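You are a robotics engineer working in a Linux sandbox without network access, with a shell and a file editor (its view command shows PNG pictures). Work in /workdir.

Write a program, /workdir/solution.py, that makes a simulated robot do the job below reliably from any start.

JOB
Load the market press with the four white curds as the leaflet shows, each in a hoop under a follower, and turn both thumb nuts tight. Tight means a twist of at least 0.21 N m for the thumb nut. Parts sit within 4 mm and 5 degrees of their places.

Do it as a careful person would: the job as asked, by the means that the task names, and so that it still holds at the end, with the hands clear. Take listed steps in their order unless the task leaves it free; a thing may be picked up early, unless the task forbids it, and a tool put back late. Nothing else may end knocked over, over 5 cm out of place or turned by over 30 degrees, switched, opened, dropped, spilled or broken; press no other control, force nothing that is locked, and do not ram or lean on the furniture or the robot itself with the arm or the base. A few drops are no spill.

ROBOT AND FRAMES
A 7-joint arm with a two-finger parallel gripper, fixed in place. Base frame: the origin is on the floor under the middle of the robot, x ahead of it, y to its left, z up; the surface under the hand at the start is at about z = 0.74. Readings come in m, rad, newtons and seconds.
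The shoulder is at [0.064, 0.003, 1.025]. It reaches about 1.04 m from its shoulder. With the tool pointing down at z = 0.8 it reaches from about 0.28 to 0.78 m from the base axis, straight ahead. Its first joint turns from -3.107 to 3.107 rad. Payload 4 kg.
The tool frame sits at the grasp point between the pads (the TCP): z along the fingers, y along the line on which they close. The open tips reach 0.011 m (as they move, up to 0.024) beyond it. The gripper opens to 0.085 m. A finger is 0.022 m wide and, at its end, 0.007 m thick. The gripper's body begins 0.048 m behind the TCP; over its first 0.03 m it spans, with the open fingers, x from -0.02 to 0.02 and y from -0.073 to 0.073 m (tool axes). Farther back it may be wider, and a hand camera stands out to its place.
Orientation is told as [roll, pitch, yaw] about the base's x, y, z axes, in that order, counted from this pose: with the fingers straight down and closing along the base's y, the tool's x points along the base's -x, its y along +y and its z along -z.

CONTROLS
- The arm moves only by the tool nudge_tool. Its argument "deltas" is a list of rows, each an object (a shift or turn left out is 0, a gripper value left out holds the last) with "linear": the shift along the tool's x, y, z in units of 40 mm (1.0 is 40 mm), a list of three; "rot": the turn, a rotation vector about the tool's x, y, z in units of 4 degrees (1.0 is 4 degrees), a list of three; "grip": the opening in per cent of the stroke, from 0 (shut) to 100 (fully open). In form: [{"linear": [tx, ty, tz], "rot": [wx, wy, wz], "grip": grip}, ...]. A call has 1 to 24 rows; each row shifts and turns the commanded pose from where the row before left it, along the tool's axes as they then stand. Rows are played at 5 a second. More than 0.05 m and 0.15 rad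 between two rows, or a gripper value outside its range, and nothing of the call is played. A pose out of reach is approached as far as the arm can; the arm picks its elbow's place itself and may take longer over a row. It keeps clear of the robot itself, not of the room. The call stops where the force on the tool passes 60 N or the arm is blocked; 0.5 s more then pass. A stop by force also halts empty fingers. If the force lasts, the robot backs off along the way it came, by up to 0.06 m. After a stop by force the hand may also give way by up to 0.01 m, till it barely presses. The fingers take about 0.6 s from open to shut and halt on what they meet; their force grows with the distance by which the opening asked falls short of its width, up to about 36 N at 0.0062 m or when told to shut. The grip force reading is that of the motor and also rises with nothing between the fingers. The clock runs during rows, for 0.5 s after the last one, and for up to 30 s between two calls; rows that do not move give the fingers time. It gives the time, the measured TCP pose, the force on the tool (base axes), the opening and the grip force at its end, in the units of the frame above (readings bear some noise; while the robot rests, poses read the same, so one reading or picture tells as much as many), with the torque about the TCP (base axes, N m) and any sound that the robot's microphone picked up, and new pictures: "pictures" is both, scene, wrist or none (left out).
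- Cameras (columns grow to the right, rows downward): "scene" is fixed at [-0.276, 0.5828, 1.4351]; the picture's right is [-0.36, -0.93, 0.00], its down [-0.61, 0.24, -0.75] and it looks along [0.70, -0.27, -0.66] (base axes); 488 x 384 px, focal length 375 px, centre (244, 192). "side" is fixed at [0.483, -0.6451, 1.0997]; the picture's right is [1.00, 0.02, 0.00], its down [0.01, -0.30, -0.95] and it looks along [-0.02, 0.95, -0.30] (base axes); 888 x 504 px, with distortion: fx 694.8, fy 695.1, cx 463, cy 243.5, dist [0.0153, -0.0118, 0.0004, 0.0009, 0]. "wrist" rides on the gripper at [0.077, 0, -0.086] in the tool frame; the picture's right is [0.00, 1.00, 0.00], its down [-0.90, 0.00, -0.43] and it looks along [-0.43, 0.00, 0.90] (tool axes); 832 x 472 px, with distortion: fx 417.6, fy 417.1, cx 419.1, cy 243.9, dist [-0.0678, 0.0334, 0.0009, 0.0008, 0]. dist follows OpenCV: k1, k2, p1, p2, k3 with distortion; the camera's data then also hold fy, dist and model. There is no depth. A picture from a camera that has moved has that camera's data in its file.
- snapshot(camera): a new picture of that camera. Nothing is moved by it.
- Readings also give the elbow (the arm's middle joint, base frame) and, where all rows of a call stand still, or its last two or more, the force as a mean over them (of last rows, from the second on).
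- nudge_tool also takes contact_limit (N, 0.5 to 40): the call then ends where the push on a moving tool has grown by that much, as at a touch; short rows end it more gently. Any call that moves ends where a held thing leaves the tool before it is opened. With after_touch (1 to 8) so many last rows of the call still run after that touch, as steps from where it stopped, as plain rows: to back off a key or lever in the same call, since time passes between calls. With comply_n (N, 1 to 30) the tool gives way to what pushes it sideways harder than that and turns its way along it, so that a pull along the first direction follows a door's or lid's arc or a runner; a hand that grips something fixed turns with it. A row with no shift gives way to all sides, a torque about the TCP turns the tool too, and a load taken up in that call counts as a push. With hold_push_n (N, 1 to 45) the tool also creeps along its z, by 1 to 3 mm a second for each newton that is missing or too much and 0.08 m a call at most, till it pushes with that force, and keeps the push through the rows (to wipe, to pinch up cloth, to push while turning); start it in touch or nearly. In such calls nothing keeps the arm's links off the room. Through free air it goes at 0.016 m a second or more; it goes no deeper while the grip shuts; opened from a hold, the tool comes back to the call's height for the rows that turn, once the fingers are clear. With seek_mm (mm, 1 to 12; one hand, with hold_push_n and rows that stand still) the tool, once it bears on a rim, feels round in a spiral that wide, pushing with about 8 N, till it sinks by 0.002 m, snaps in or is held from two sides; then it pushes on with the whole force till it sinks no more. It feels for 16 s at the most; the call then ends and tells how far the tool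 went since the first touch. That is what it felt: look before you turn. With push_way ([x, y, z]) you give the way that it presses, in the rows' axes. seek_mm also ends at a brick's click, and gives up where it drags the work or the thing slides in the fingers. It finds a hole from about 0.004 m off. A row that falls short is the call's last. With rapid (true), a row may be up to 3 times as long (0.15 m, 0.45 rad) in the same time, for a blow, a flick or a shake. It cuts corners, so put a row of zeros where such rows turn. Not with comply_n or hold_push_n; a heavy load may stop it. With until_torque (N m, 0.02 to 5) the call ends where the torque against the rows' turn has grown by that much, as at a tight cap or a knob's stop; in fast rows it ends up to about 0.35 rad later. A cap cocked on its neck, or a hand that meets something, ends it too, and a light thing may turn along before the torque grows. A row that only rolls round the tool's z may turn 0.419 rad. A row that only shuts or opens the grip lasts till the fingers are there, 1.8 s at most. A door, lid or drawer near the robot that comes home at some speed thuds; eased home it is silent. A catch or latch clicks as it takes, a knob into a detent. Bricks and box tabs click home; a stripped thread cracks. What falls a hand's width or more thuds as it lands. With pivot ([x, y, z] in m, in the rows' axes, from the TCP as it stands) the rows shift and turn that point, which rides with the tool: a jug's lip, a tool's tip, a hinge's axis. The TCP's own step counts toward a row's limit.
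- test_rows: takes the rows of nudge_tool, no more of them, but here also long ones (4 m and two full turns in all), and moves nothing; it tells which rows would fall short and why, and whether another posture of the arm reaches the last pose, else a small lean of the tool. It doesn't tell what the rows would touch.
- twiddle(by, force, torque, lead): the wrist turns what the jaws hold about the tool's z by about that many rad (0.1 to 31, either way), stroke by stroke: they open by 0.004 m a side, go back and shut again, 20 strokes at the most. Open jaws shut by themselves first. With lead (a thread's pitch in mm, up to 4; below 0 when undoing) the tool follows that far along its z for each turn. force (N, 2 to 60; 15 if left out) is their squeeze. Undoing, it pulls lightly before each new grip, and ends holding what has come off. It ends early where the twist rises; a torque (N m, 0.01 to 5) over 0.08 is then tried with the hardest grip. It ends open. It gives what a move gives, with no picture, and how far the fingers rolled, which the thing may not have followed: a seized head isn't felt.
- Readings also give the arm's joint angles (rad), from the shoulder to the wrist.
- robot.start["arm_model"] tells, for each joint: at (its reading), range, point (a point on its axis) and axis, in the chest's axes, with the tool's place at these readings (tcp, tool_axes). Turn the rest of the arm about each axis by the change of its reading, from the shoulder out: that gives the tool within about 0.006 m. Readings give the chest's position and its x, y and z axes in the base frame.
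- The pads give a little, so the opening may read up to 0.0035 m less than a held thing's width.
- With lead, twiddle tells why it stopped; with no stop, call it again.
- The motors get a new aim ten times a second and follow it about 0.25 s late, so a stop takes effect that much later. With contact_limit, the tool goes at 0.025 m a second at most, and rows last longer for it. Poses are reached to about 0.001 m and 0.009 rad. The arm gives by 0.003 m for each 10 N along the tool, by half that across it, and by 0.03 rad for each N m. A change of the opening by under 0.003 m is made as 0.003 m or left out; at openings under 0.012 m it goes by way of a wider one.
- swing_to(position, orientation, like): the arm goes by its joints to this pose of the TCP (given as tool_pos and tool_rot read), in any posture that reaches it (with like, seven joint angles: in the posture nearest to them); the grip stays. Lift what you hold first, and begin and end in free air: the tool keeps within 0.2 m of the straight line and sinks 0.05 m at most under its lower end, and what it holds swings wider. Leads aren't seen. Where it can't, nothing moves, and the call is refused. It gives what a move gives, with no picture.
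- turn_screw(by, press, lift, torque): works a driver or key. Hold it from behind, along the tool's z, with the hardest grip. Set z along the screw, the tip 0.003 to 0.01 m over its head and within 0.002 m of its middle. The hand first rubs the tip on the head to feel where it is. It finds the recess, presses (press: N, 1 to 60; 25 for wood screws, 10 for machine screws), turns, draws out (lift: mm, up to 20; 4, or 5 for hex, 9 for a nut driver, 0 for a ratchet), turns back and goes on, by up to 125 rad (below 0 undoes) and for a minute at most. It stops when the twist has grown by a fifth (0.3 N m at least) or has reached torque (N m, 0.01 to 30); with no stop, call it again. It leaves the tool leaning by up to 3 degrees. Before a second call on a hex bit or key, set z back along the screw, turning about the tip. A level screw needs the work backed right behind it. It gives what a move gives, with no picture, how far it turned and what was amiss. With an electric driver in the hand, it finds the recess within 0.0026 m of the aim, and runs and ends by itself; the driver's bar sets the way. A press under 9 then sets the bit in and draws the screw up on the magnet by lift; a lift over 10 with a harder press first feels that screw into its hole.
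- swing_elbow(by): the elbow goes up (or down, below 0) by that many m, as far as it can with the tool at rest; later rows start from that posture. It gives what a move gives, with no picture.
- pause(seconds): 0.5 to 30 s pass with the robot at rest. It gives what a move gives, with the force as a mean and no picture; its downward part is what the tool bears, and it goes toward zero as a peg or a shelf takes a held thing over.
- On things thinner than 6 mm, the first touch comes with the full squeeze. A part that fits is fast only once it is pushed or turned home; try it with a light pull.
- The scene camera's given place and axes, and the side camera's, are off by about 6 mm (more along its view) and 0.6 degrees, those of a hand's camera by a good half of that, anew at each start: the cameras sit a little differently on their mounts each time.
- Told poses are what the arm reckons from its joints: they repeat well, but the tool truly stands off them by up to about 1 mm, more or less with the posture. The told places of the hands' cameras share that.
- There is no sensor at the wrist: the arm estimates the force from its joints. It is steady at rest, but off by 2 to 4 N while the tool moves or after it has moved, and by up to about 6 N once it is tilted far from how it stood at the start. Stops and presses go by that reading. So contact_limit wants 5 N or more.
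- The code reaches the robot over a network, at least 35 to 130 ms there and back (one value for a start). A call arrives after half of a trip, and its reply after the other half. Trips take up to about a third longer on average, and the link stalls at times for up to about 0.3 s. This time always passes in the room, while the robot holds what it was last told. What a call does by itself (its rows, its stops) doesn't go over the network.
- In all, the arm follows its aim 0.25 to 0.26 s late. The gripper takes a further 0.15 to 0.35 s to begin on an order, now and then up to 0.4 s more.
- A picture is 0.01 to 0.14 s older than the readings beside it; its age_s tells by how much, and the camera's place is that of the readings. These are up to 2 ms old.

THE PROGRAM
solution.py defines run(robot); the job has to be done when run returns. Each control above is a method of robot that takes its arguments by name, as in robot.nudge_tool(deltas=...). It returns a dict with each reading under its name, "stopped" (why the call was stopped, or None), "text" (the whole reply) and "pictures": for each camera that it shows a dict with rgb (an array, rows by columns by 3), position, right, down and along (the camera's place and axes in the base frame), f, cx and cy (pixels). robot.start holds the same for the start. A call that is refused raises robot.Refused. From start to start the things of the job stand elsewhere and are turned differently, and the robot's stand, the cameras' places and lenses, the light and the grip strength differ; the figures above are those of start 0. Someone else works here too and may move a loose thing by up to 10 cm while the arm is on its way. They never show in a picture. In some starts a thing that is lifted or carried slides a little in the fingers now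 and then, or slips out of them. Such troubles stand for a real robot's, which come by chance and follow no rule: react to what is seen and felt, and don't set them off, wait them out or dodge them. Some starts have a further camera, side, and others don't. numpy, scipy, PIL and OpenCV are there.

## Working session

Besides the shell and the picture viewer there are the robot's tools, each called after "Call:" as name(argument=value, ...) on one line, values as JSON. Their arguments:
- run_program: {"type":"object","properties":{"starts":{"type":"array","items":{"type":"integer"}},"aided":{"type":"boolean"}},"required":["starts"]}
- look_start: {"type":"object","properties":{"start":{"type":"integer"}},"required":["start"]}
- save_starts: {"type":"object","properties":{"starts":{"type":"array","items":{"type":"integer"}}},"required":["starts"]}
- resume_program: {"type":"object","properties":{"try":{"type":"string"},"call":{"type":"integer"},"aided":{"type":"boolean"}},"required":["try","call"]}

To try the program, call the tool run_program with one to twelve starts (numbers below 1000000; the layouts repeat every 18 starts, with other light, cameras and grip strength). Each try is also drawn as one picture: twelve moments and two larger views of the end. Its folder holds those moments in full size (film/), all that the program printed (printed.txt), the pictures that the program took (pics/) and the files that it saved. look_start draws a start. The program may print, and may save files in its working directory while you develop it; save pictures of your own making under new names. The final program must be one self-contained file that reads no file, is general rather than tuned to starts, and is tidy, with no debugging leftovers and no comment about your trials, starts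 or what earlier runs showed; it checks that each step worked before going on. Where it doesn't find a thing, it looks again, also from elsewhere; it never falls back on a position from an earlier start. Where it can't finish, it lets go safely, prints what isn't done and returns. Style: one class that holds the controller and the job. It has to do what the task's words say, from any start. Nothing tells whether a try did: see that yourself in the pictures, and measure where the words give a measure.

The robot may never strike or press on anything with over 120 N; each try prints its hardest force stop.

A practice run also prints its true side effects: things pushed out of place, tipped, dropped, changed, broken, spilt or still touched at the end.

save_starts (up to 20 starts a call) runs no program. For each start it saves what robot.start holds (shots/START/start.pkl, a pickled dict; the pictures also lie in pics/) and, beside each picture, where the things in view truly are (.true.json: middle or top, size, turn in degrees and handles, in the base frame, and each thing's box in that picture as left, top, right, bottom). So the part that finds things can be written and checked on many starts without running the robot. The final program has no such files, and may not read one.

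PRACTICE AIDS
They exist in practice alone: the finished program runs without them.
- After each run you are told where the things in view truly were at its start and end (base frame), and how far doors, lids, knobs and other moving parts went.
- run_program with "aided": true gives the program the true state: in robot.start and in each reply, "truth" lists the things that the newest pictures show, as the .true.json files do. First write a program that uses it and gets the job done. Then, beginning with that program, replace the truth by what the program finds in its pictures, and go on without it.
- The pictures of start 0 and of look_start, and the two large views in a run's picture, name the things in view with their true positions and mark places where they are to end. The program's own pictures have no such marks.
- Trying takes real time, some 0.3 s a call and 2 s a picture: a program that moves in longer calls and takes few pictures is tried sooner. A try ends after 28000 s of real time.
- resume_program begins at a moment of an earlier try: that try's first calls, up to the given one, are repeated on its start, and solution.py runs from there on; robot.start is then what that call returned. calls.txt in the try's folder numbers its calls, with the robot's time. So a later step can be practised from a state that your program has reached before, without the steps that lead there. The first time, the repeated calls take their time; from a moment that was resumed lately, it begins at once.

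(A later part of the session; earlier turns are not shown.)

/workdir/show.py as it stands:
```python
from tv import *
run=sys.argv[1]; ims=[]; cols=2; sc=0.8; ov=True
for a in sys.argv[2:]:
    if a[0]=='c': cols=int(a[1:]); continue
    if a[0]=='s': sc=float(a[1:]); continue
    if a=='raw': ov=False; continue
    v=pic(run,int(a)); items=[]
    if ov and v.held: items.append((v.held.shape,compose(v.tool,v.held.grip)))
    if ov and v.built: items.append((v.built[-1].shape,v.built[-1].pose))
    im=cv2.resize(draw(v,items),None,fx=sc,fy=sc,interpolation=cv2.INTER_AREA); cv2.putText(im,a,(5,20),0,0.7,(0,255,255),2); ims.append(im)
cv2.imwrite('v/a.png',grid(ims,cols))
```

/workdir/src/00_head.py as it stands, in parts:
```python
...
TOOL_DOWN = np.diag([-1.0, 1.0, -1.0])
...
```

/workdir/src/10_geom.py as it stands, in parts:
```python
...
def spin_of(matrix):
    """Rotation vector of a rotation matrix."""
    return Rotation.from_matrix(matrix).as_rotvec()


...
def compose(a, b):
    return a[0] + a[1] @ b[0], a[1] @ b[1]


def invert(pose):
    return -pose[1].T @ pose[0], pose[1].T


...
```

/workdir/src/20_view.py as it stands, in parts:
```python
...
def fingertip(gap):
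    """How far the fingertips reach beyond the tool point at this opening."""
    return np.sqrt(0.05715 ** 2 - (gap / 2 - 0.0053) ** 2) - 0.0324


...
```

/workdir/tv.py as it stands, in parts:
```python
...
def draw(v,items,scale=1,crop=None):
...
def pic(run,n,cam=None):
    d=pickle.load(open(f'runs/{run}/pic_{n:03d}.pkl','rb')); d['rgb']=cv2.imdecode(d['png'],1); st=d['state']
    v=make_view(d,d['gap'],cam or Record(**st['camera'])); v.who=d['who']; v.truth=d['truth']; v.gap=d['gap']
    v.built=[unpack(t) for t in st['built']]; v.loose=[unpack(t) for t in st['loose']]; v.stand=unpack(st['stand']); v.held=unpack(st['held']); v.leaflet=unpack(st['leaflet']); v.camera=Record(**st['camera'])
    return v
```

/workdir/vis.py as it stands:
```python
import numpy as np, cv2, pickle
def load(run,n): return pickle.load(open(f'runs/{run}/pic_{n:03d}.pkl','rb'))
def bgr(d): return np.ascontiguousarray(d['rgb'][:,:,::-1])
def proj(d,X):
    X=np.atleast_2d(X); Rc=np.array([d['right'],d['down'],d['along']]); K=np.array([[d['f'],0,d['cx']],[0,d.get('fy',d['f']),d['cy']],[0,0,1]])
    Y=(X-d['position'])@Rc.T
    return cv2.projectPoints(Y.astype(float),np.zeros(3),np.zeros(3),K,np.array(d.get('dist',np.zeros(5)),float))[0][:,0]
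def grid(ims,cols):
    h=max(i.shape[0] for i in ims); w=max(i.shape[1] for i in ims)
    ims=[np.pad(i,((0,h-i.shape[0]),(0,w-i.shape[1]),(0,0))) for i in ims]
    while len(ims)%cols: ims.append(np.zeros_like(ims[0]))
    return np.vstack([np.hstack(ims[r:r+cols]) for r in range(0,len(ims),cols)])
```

```bash
cd /workdir && sed -n 60,135p src/30_shapes.py; sed -n 276,340p runs/023_start33/log.txt | cut -c1-200 | grep -v "^.*\] seen"; sed -n 632,700p runs/023_start33/log.txt | cut -c1-220
```

```text
    return found


def both_ends(found):
    return found + [mark * (1, -1, -1) for mark in found]


def make_part(name, colour, body, edges, depths, squeeze, offsets=None):
    """A part: a convex body round its middle, the edges that show inside its outline, and how to hold it.

    The fingertips go down its sides by one of the depths and shut by squeeze further than its width.
    Long parts are held at one of the offsets from their middle.
    """
    half = np.full(3, np.linalg.norm(body[:, :2], axis=1).max())
    if offsets:
        half = body.max(axis=0)
        skin = lattice(half, 0.008)
    else:
        half[2] = body[:, 2].max()
        skin = np.concatenate([ring(half[0], z, 20) for z in np.linspace(-half[2], half[2], 5)]
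                              + [ring(0.008, half[2], 3)])
    return Record(name=name, colour=colour, pieces=[body], marks=np.concatenate(edges), half=half, skin=skin,
                  is_round=not offsets, depths=depths, squeeze=squeeze, offsets=offsets or (0.0,))


def top_of(part, edges):
    """A part that is known by these edges on its top alone, not by its outline."""
    return Record(**{**vars(part), "pieces": [], "colour": None, "marks": np.concatenate(edges)})


def make_stand():
    """The tray and its two rods; the origin is on the table."""
    rods = [np.r_[ring(0.004, 0.1, 16, x), ring(0.004, ROD_TOP - 0.001, 16, x), ring(0.003, ROD_TOP, 16, x)]
            for x in (-ROD, ROD)]
    sides = [(x, side * 0.059, 0.011) for x in np.linspace(-0.11, 0.11, 16) for side in (-1, 1)]
    ends = [(side * 0.134, y, 0.011) for y in np.linspace(-0.04, 0.04, 8) for side in (-1, 1)]
    edges = [marks(sides, np.sign(sides) * (0, 1, 0), UP), marks(ends, np.sign(ends) * (1, 0, 0), UP)]
    edges += [face_marks(0.003, ROD_TOP, 16, x) for x in (-ROD, ROD)]
    tray = lattice((0.14, 0.065, 0.02), 0.008)
    skin = [tray[(tray[:, 2] > 0) & (np.abs(tray[:, :2]) > (0.13, 0.055)).any(axis=1)]]
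    skin += [ring(0.0045, z, 6, x) for x in (-ROD, ROD) for z in np.linspace(0.01, ROD_TOP, 22)]
    return Record(name="stand", colour=None, pieces=rods, marks=np.concatenate(edges), skin=np.concatenate(skin),
                  half=np.array([0.14, 0.065, ROD_TOP]), is_round=False)


def make_leaflet():
    """The leaflet as an obstacle; the origin is under its lower edge, and it leans back along y."""
    sheet = lattice((0.225, 0.155, 0.012), 0.015) + (0, 0.15, 0)
    return Record(name="leaflet", skin=sheet @ spin([np.radians(61), 0, 0]).T, half=np.array([0.21, 0.15, 0.13]),
                  is_round=False)


TABLE, BOARD = 0.740, 0.750
ROD, SEAT, ROD_TOP, TRAY_FLOOR = 0.098, 0.042, 0.220, 0.009
DISC, HUB, LEAD_IN, PITCH = 0.006, 0.0045, 0.0075, 0.00125
PLANK = make_part("plank", None, block(0.115, 0.028, 0.007), beam_marks(0.028, 0.007) + groove_marks(0.007 + DISC),
                  (0.0115, 0.009, 0.006), 0.012, (0.023, 0.0, -0.03, 0.06, -0.06))
BAR = make_part("bar", "green", block(0.115, 0.014, 0.01), both_ends(beam_marks(0.014, 0.01)),
                (0.016, 0.012, 0.008), 0.012, (-0.027, 0.023, -0.06, 0.06))
HOOP = make_part("hoop", "white", barrel(0.028, 0.027, 0.028, 0.001),
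                 both_ends([rim_marks(0.028, 0.027), hole_marks(0.025, 0.0258, 36)]), (0.026, 0.018), 0.004)
CURD = make_part("curd", "white", barrel(0.023, 0.019, 0.0204, 0.003), both_ends([rim_marks(0.0204, 0.019)]),
                 (0.02, 0.017, 0.013), 0.004)
FOLLOWER = make_part("follower", "red", barrel(0.0235, 0.015, 0.0215, 0.002),
                     both_ends([rim_marks(0.0235, 0.013), face_marks(0.0215, 0.015)]), (0.015, 0.011), 0.012)
NUT = make_part("thumb nut", "brass", barrel(0.015, 0.0055, 0.015, 0.001),
                both_ends([rim_marks(0.015, 0.0055, 24), hole_marks(0.004, 0.0055)]), (0.011, 0.008, 0.005), 0.012)
NUT.skin = np.r_[NUT.skin, ring(0.007, -0.0055 - HUB, 8)]
STAND, LEAFLET = make_stand(), make_leaflet()
PLANK_TOP = top_of(PLANK, [PLANK.marks] + [face_marks(0.022, 0.007 + DISC, 60, x) for x in (-SEAT, SEAT)])
CURD_TOP = top_of(CURD, [face_marks(0.0204, 0.019, 48)])
NUT_RIM = top_of(NUT, [face_marks(0.0147, 0.0055, 144)])


def as_held(shape, gap):
    """The part's shape between the fingers, where a curd is squashed along its y."""
[344 469s] ==== step 7 real 1421
[347 475s] pic 99
[350 478s] pic 100
[353 482s] pic 101
[356 486s] pic 102
[359 501s] pic 103
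[362 505s] pic 104
[365 509s] pic 105
[368 513s] pic 106
[371 524s] pic 107
[374 528s] pic 108
[374 528s] grasp plank 2.12 0.05 0.08 [ 0.099  0.724  0.778  0.779 -0.074 -0.073] [0.023 0.    0.021] [0. 0. 0.]
[376 534s] grip 0.08 0.0803 0.0
[378 535s] pic 109
[378 535s] close [ 0.  -0.2 -0.1] [-0.  0.  0.] 0.85 0.99
[382 540s] pic 110
[382 540s] between [-1.1  0.1 -0.2] [0.1 0.1 0. ] 0.49
[383 543s] grip 0.044 0.0508 16.3
[384 545s] grip 0.08 0.0803 0.0
[384 545s] MISHAP the fingers did not shut on the plank
[389 553s] pic 111
[392 556s] pic 112
[392 556s] grasp plank 2.59 0.05 0.08 [ 0.095  0.729  0.778  0.779 -0.074 -0.074] [0.023 0.    0.021] [0. 0. 0.]
[394 562s] grip 0.08 0.0803 0.0
[396 563s] pic 113
[396 563s] close [-0.1 -0.1 -0. ] [-0.  0. -0.] 0.86 0.99
[400 568s] pic 114
[400 568s] between [-0.8  0.3 -0.2] [0.2 0.  0. ] 0.52
[401 571s] grip 0.044 0.0512 16.5
[402 573s] grip 0.08 0.0803 0.1
[402 573s] MISHAP the fingers did not shut on the plank
[407 580s] pic 115
[410 584s] pic 116
[410 584s] grasp plank 3.19 0.05 0.08 [ 0.09   0.734  0.778  0.771 -0.075 -0.073] [0.023 0.    0.021] [0. 0. 0.]
[412 590s] grip 0.08 0.0803 0.1
[414 591s] pic 117
[414 591s] close [ 0.  -0.3 -0. ] [-0.  0.  0.] 0.84 0.99
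[418 596s] pic 118
[418 596s] between [-1.2  0.2 -0.2] [0.1 0.1 0. ] 0.5
[419 598s] grip 0.044 0.0512 16.5
[420 600s] grip 0.08 0.0803 0.0
[420 600s] MISHAP the fingers did not shut on the plank
[425 608s] pic 119
[428 612s] pic 120
[428 612s] grasp plank 3.62 0.05 0.08 [ 0.129  0.772  0.774  0.748  0.369 -0.254] [-0.025  0.     0.017] [0.    0.436 0.   ]
[430 620s] grip 0.08 0.0803 0.0
[432 621s] pic 121
[432 621s] close [-0.   0.1 -0.1] [-0. -0.  0.] 0.84 0.97
[436 626s] pic 122
[436 626s] between [ 0.6 -0.8  0. ] [-0.1  0.1 -1.7] 0.41
[437 628s] grip 0.044 0.0567 27.8
[439 629s] pic 123
[439 629s] shut [-0.3 -1.1  0.5] [-1.9  0.1  1.1] 0.66
[442 632s] pic 124
[442 632s] in hand [-0.7  0.   2.1] [-0.6  1.  -0.3] 0.79 [-30.73   -1.019   7.371] 0.0567 27.5
[442 632s] release 0.09 0.0181 0.0007 [ 0.636  0.466  0.864 -1.137 -0.364 -0.207]
[445 638s] pic 125
[448 642s] pic 126
[448 642s] in hand [-0.1  0.   0.1] [-0.8 -0.2 -0.2] 0.91 [-30.84   -0.975   7.455] 0.0567 27.7
[792 1053s] ==== step 15 real 3065
[795 1072s] pic 225
[798 1075s] pic 226
[798 1075s] seen thumb nut [ 93 621 751] t40 0.88; thumb nut [125 545 760] t0 0.86
[798 1075s] grasp thumb nut 0.01 0.0432 0.054000000000000006 [ 1.451  0.549  0.778 -0.049 -0.     0.   ] [0.    0.    0.018] [0. 0. 0.]
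[800 1081s] grip 0.054 0.0539 0.1
[802 1082s] pic 227
[802 1082s] close [-0.1 -0.2 -0. ] [0. 0. 0.] 0.91 0.95
[806 1087s] pic 228
[806 1087s] between [-0.1 -0.4 -0.4] [ 0.3 -0.   0. ] 0.94
[807 1089s] grip 0.018 0.0295 27.4
[809 1091s] pic 229
[809 1091s] shut [-0.1  0.3  0.3] [ 0.2  0.6 -0. ] 0.93
[812 1094s] pic 230
[812 1094s] in hand [-0. -0.  0.] [-0.   0.1  0. ] 0.94 [-0.123  0.258 18.802] 0.0295 28.1
[812 1094s] release 0.0 0.05 0.0007 [ 0.503  0.5    0.982  0.027 -0.004  0.012]
[815 1099s] pic 231
[818 1102s] pic 232
[818 1102s] in hand [-0.  0.  0.] [ 0.1  0.  -0. ] 0.86 [-0.124  0.262 18.805] 0.0295 27.6
[818 1102s] stand [ 0.2 -0.5  0.1] [-0.  -0.   0.1] 0.74
[818 1102s] error [-60.3 102.8 -51.6] [-0.  -0.1  0.1]
[822 1106s] pic 233
[822 1106s] in hand [-0.  -0.  -0.1] [ 0.1 -0.2 -0. ] 0.9 [-0.126  0.253 18.715] 0.0295 28.1
[822 1106s] stand [-0.   0.1 -0.1] [-0.   0.  -0.1] 0.74
[822 1106s] error [ -0.5  -0.4 -12.4] [ 0.  -0.3  0.1]
[825 1109s] pic 234
[825 1109s] in hand [-0. -0.  0.] [ 0.1 -0.1 -0. ] 0.91 [-0.127  0.242 18.728] 0.0295 27.9
[825 1109s] stand [-0.1  0.  -0. ] [-0.  0. -0.] 0.75
[825 1109s] error [-0.1  0.6  0.2] [-0.1  0.   0.1]
[827 1111s] lowered True [-0.4 -1.1 -1. ] [0.  0.2 0.3] [0.2, -0.4, -0.4]
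[829 1112s] pic 235
[829 1112s] in hand [-0.  -0.  -0.1] [ 0.1  0.3 -0. ] 0.96 [-0.129  0.215 18.634] 0.0295 27.5
[829 1112s] miss [-0.236  0.046 -0.845]
[830 1114s] grip 0.042 0.0415 0.1
[833 1116s] pic 236
[836 1119s] pic 237
[836 1119s] placed [-0.9 -0.3 -1.4] [0.3 0.9 0. ] 0.9
[836 1119s] ==== step 16 real 3245
[839 1136s] pic 238
[842 1140s] pic 239
[842 1140s] seen thumb nut [ 93 621 752] t43 0.86
[842 1140s] grasp thumb nut 2.82 0.05 0.054000000000000006 [ 1.541  0.628  0.77   1.505 -0.7    0.091] [0.    0.    0.024] [0. 0. 0.]
[844 1148s] grip 0.054 0.0536 0.0
[846 1150s] pic 240
[846 1150s] close [0.8 0.8 1.7] [-1.8  0.9 -1.8] 0.88 0.95
[850 1155s] pic 241
[850 1155s] between [ 0.4 -4.6  0.6] [-0. -0. -0.] 0.62
[850 1155s] MISHAP the thumb nut is not between the fingers
[855 1176s] pic 242
[858 1180s] pic 243
[858 1180s] seen thumb nut [ 94 621 752] t42 0.86
[858 1180s] grasp thumb nut 2.35 0.05 0.054000000000000006 [ 1.537  0.628  0.768 -1.779 -0.709  0.128] [0.    0.    0.021] [0. 0. 0.]
[860 1188s] grip 0.054 0.0536 0.0
[862 1189s] pic 244
[862 1189s] close [ 0.3  0.1 -0.4] [-0.9  1.9 -1.6] 0.85 0.87
[866 1195s] pic 245
[866 1195s] between [-1.9 -4.1 -0. ] [-0.1 -0.1 -0. ] 0.65
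[866 1195s] MISHAP the thumb nut is not between the fingers
[871 1217s] pic 246
[874 1220s] pic 247
[874 1220s] seen thumb nut [ 93 621 753] t43 0.86
[874 1220s] grasp thumb nut 2.73 0.05 0.054000000000000006 [ 1.538  0.628  0.768  1.324 -0.751  0.099] [0.    0.    0.021] [0. 0. 0.]
[876 1228s] grip 0.054 0.0536 0.0
[878 1229s] pic 248
[878 1229s] close [0.6 0.5 1.1] [-1.   1.5 -1.5] 0.87 0.92
[882 1235s] pic 249
[882 1235s] between [-1. -4.  0.] [-0.1 -0.1 -0.1] 0.6
[882 1235s] MISHAP the thumb nut is not between the fingers
[887 1256s] pic 250
```

```bash
cd /workdir && sed -i 's/(0.02, 0.017, 0.013), 0.004)/(0.02, 0.017, 0.013), 0.0027)/' src/30_shapes.py && python3 show.py 023_start33 raw 108 109 110 122 238 240 241 245 c3 s0.55; cat src/50_plan.py
```

```text
# ---------------------------------------------------------------- choosing poses for the hand

def skins(things):
    return np.concatenate([carry(thing.pose, thing.shape.skin) for thing in things])


def near(points, place, radius):
    return points[np.linalg.norm(points[:, :2] - place[:2], axis=1) < radius]


def distance(pose, boxes, points):
    """How near the points come to the boxes, which ride with the pose."""
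    local = (points - pose[0]) @ pose[1]
    local = local[((local > boxes.min(axis=(0, 1)) - 0.05) & (local < boxes.max(axis=(0, 1)) + 0.05)).all(axis=1)]
    outside = np.maximum(np.maximum(boxes[:, :1] - local, local - boxes[:, 1:]), 0)
    return np.sqrt((outside ** 2).sum(axis=2).min(initial=0.05 ** 2))


def hand_corners(tool, gap):
    return carry(tool, np.concatenate([corners(box) for box in hand_boxes(gap)]))


def floor_map(views, middle):
    """A function that tells the height of the table or the board under points near middle."""
    cell, radius = 0.003, 0.2
    board = colour_plan(views, "board", level_grid(middle, radius, cell, BOARD)) > 0.5
    board = cv2.dilate(cv2.morphologyEx(board.astype(np.uint8), cv2.MORPH_OPEN, np.ones((3, 3))), np.ones((3, 3)))

    def height(points):
        column, row = np.clip(np.round((points[:, :2] - middle[:2] + radius) / cell).astype(int), 0, len(board) - 1).T
        return np.where(board[row, column], BOARD, TABLE)

    return height


def turns(shape):
    """The turns about its upright axis that leave a part as it is."""
    return [(np.zeros(3), spin(yaw * UP)) for yaw in np.arange(0, 2 * np.pi, np.pi / (18 if shape.is_round else 1))]


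def holds(shape):
    """Ways to hold an upright part: what each costs, the tool's pose in the part's frame, and its roll."""
    found = []
    for pitch, roll, (far, offset), (shallow, depth) in itertools.product(
            np.radians([0, 8, -8, 16, -16, 25, -25, 35, -35, 45, -45]), np.radians([0, 6, -6, 12, -12]),
            enumerate(shape.offsets), enumerate(shape.depths)):
        rot = TOOL_DOWN @ spin([0, pitch, 0])
        pad = np.array([offset, 0, shape.half[2] - depth + 0.008])
        tool = pad - rot[:, 2] * (fingertip(2 * shape.half[1]) - 0.008), rot
        found.append((2 * abs(pitch) + 8 * abs(roll) + 0.6 * far + 0.5 * shallow, tool, roll))
    return sorted(found, key=lambda hold: hold[0])


def awkwardness(arm, tools):
    """What it costs the arm to pass through these tool poses; infinite if it cannot."""
    least = min(leeway(arm, tool) for tool in tools)
    return 3 * max(0.2 - least, 0) + 0.08 * abs(to_polar(arm, tools[0])[3]) if least > 0 else np.inf


def raised(arm, tool, height):
    """The pose lifted to at least this height, and drawn in or out as far as the arm needs."""
    polar, before = to_polar(arm, tool), leeway(arm, tool)
    polar[2] = max(polar[2], height)
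    for _ in range(30):
        if leeway(arm, from_polar(arm, polar)) > (min(0.05, before - 0.001) if before > 0 else 0.05):
            break
        polar[1] += 0.01 * np.sign(0.45 - polar[1])
        polar[4:] *= 0.98
    return from_polar(arm, polar)


def free_spots(views, shape, points, start):
    """Upright poses of a part on bare table and clear of the points, those nearest to start first."""
    cell, found = 0.01, []
    grid = level_grid(np.array([0.35, 0.05]), 0.7, cell, TABLE)
    bare = (colour_plan(views, "wood", grid) > 0.6).astype(np.uint8)
    column, row = np.clip(np.round((points[:, :2] - grid[0, 0, :2]) / cell).astype(int), 0, len(bare) - 1).T
    bare[row, column] = 0
    room = cv2.distanceTransform(bare, cv2.DIST_L2, 5) * cell
    spots = grid[np.abs(np.linalg.norm(grid[..., :2], axis=-1) - 0.56) < 0.16] - shape.skin[:, 2].min() * UP
    for yaw in np.arange(1 if shape.is_round else 12) * np.pi / 12:
        rot = spin(yaw * UP)
        spine = np.outer(np.linspace(-1, 1, 9), rot[:, 0]) * (shape.half[0] - shape.half[1])
        clear = sample(room, (spots[:, None] + spine - grid[0, 0])[..., :2] / cell).min(axis=1) > shape.half[1] + 0.025
        found += [(spot, rot) for spot in spots[clear]]
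    return sorted(found, key=lambda pose: np.linalg.norm(pose[0] - start))[::len(found) // 60 + 1]


def plan_release(arm, shape, hold, seat, mouth, points):
    """The best tool pose in which to let go of a part that is to sit at seat, or None.

    The part comes straight down from above the height mouth, which is None on the bare table.
    If it goes into a hoop, it is let go just so high that the fingers stay clear of the rim.
    """
    best, boxes, points = None, hand_boxes(2 * shape.half[1] + 0.012), near(points, seat[0], 0.35)
    lowest = hand_corners(compose(seat, hold), 2 * shape.half[1] - 0.004)[:, 2].min()
    drop, depth = 0.0007, mouth - seat[0][2] + shape.half[2] if mouth else 0.02
    if mouth and shape in (CURD, FOLLOWER):
        drop = max(drop, mouth + 0.003 - lowest)
    if drop > max(depth - 0.006, 0.001) or lowest < TABLE + 0.0005:
        return None
    if mouth and shape is NUT and tilt_of(hold[1] @ TOOL_DOWN) > 0.1:
        return None
    for turn in turns(shape):
        tool = shifted(compose(compose(seat, turn), hold), drop * UP)
        cost = awkwardness(arm, [tool, shifted(tool, (depth + 0.025) * UP)])
        if cost < (best.cost if best else np.inf):
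            way = [shifted(tool, rise * UP) for rise in np.arange(0, SAFE_HEIGHT - tool[0][2], 0.02)]
            fingers, body = (min(distance(pose, part, points) for pose in way) for part in (boxes[:6], boxes[6:]))
            cost += 60 * max(0.005 - fingers, 0) + 60 * max(0.018 - body, 0)
            if fingers > 0.001 and body > 0.003 and cost < (best.cost if best else np.inf):
                best = Record(cost=cost, drop=drop, tool=tool, room=body)
    return best


def plan_grasp(arm, thing, points, floor, onward, failed):
    """The best way to pick a thing up, or None.

    onward tells what a hold costs at the other end. A hand turned as in one of the failed poses costs more.
    """
    shape, best, points = thing.shape, None, near(points, thing.pose[0], 0.3)
    width = 2 * shape.half[1]
    sides = [thing.pose] + [compose(thing.pose, (np.zeros(3), spin([np.pi, 0, 0])))] * (shape is not PLANK)
    frames = [compose(side, turn) for side in sides if side[1][2, 2] > -0.3 for turn in turns(shape)]
    for base, hold, roll in holds(shape):
        if best and base > best.cost:
            break
        options = []
        for frame in frames:
            tool = compose(compose(frame, hold), (np.zeros(3), spin([roll, 0, 0])))
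            start = shifted(tool, -0.06 * tool[1][:, 2])
            if tool[1][2, 2] > -0.55:
                continue
            cost = base + 0.6 * abs(tool[1][2, 1]) + awkwardness(arm, [tool, start, shifted(tool, 0.05 * UP)])
            cost += 0.4 * sum(np.trace(tool[1].T @ other[1]) > 2.8 for other in failed)
            if cost < (best.cost if best else np.inf):
                options += grasp_options(cost, tool, start, frame, width, points, floor)
        extra = onward(hold) if options else np.inf
        for option in options:
            if option.cost + extra < (best.cost if best else np.inf):
                best = Record(**{**vars(option), "cost": option.cost + extra, "hold": hold})
    return best


def grasp_options(cost, tool, start, frame, width, points, floor):
    """The openings with which the hand fits round a thing in this pose."""
    tips = np.concatenate([hand_corners(tool, gap) for gap in (width, width + 0.015)])
    if (tips[:, 2] - floor(tips)).min() < 0.0015:
        return []
    options = []
    for spare, penalty in ((0.024, 0.0), (0.015, 0.2), (0.009, 0.6)):
        boxes = hand_boxes(width + spare)
        boxes[:, 0, 2] -= 0.06
        room = distance(tool, boxes, points)
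        if room > 0.001:
            options.append(Record(cost=cost + penalty + 60 * max(0.012 - room, 0), tool=tool, start=start,
                                  frame=frame, opening=width + spare, room=room))
        if room > 0.012:
            break
    return options
```

View /workdir/v/a.png

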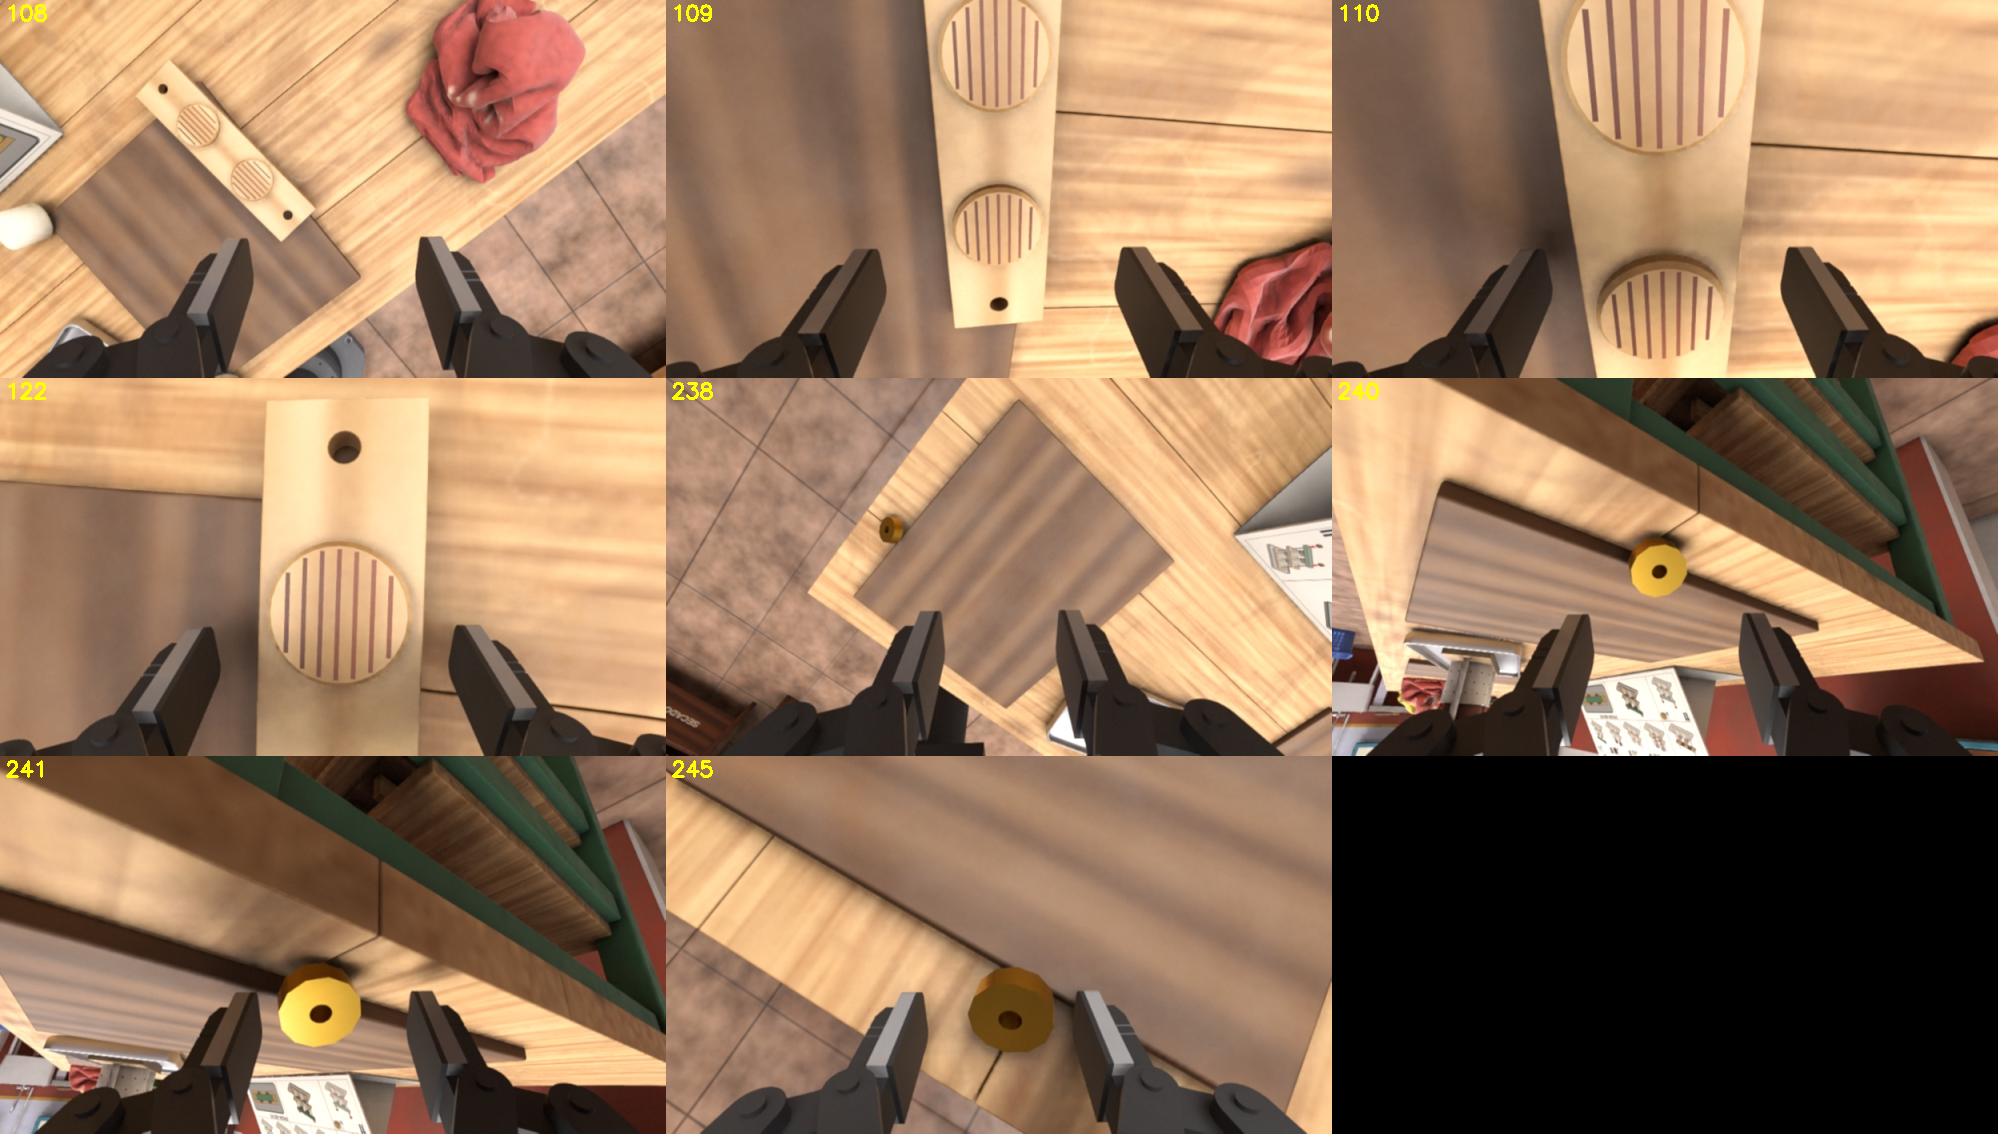

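```bash
cd /workdir && cat tv.py | head -40; python3 - <<'E'
from tv import *
for n in (109,110,114,118,122,123):
    v=pic('023_start33',n); print(n,np.round(v.tool[0]*1000,1),np.round(np.degrees(spin_of(v.tool[1]@TOOL_DOWN)),1),v.gap)
v=pic('023_start33',111)
for t in v.loose:
    if t.shape.name=='plank': print(np.round(t.pose[0]*1000,1),np.round(t.pose[1],3),t.score)
v=pic('023_start33',110); t=[t for t in v.loose if t.shape.name=='plank'][0]
print(np.round(compose(invert(v.tool),t.pose)[0]*1000,1))
for g in (0.08,0.056,0.051): print(g,fingertip(g))
im=[draw(pic('023_start33',n),[(t.shape,t.pose)],1.2) for n in (109,110)]
cv2.imwrite('v/a.png',np.hstack(im))
E
python3 - <<'E'
import json,glob
print(glob.glob('/workdir/shots/*')[:40])
E
```

```text
import glob,pickle,os,sys,time
exec(''.join(open(f).read() for f in sorted(glob.glob('src/[0-5]*.py'))))
from vis import grid
np.set_printoptions(suppress=True,linewidth=200,precision=2)
c_,s_=np.cos(0.44509),np.sin(0.44509)
MOUNT=(np.array([0.0768,0,-0.0862]),np.array([[0,-c_,-s_],[1,0,0],[0,-s_,c_]]))
def views_of(run,cal=8):
    V=[]
    for f in sorted(glob.glob(f'runs/{run}/pic_*.pkl')):
        V.append(pickle.load(open(f,'rb')))
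    cam=Record(mount=MOUNT,correction=(np.zeros(3),np.eye(3)),table=None,margin=41); D=V; V=[make_view(d,d['gap'],cam) for d in D[:cal]]
    cf=f'runs/{run}/cal.pkl'
    if not os.path.exists(cf): pickle.dump(camera_correction(V[:cal]),open(cf,'wb'))
    fix=pickle.load(open(cf,'rb')); tab=table_colour(V[:cal])
    cam=Record(mount=MOUNT,correction=fix,table=tab,margin=7); V=[make_view(d,d['gap'],cam) for d in D]
    for v,d in zip(V,D): v.tag=d['tag']
    return V
def mapimg(v):
    im=v.rgb[:,:,::-1]*0.25
    for k,c in dict(white=(255,255,255),red=(0,0,255),green=(0,255,0),brass=(0,255,255),board=(120,60,0)).items(): im=im+likeness(v,k,np.dstack(np.meshgrid(np.arange(832),np.arange(472))))[...,None]*np.array(c)*0.75
    im[v.free==0]=(90,0,90)
    return np.clip(im,0,255).astype(np.uint8)

def draw(v,items,scale=1,crop=None):
    im=cv2.resize(v.rgb[:,:,::-1],None,fx=scale,fy=scale,interpolation=cv2.INTER_CUBIC)
    for shape,pose in items:
        c=contour(v,shape,pose)
        for u,k in zip(c.pixels,c.marked):
            cv2.circle(im,tuple(np.round(((u+0.5)*scale-0.5)*16).astype(int).tolist()),12,(255,0,255) if k else (0,255,0),-1,cv2.LINE_AA,4)
    if crop is not None:
        u=(project(v,items[0][1][0])*scale).astype(int); im=np.pad(im,((crop,crop),(crop,crop),(0,0))); u=np.clip(u,0,[832*scale,472*scale]).astype(int); im=im[u[1]:u[1]+2*crop,u[0]:u[0]+2*crop]
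    return np.ascontiguousarray(im)

SHAPES = {s.name: s for s in (PLANK, BAR, HOOP, CURD, FOLLOWER, NUT, STAND, LEAFLET)}
def unpack(d): return None if d is None else Record(**{**d, 'shape': SHAPES[d['shape']]})
def pic(run,n,cam=None):
    d=pickle.load(open(f'runs/{run}/pic_{n:03d}.pkl','rb')); d['rgb']=cv2.imdecode(d['png'],1); st=d['state']
    v=make_view(d,d['gap'],cam or Record(**st['camera'])); v.who=d['who']; v.truth=d['truth']; v.gap=d['gap']
    v.built=[unpack(t) for t in st['built']]; v.loose=[unpack(t) for t in st['loose']]; v.stand=unpack(st['stand']); v.held=unpack(st['held']); v.leaflet=unpack(st['leaflet']); v.camera=Record(**st['camera'])
    return v
109 [775.7  75.6 837.6] [   3.    -6.7 -129.5] 0.0803
110 [780.5  71.1 778.6] [   3.    -6.8 -129.5] 0.0803
114 [785.4  69.3 777.7] [   3.2   -6.9 -129.7] 0.0803
118 [790.   65.4 778.3] [   3.1   -7.  -130.6] 0.0803
122 [825.3  99.7 774.2] [  25.4   19.7 -127.3] 0.0803
123 [825.4  99.7 774.3] [  25.6   19.7 -127.3] 0.0567
[795.2  89.2 756.9] [[ 0.64 -0.77  0.  ]
 [ 0.77  0.64 -0.  ]
 [-0.    0.    1.  ]] 0.7914275512695312
[23.3 -2.5 21.5]
0.08 0.013009608014163697
0.056 0.020048379383923766
0.051 0.02106103721403093
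['/workdir/shots/3', '/workdir/shots/8', '/workdir/shots/5', '/workdir/shots/17', '/workdir/shots/9', '/workdir/shots/2', '/workdir/shots/11', '/workdir/shots/13', '/workdir/shots/6', '/workdir/shots/14', '/workdir/shots/7', '/workdir/shots/0', '/workdir/shots/10', '/workdir/shots/15', '/workdir/shots/12', '/workdir/shots/16', '/workdir/shots/4', '/workdir/shots/1']
```

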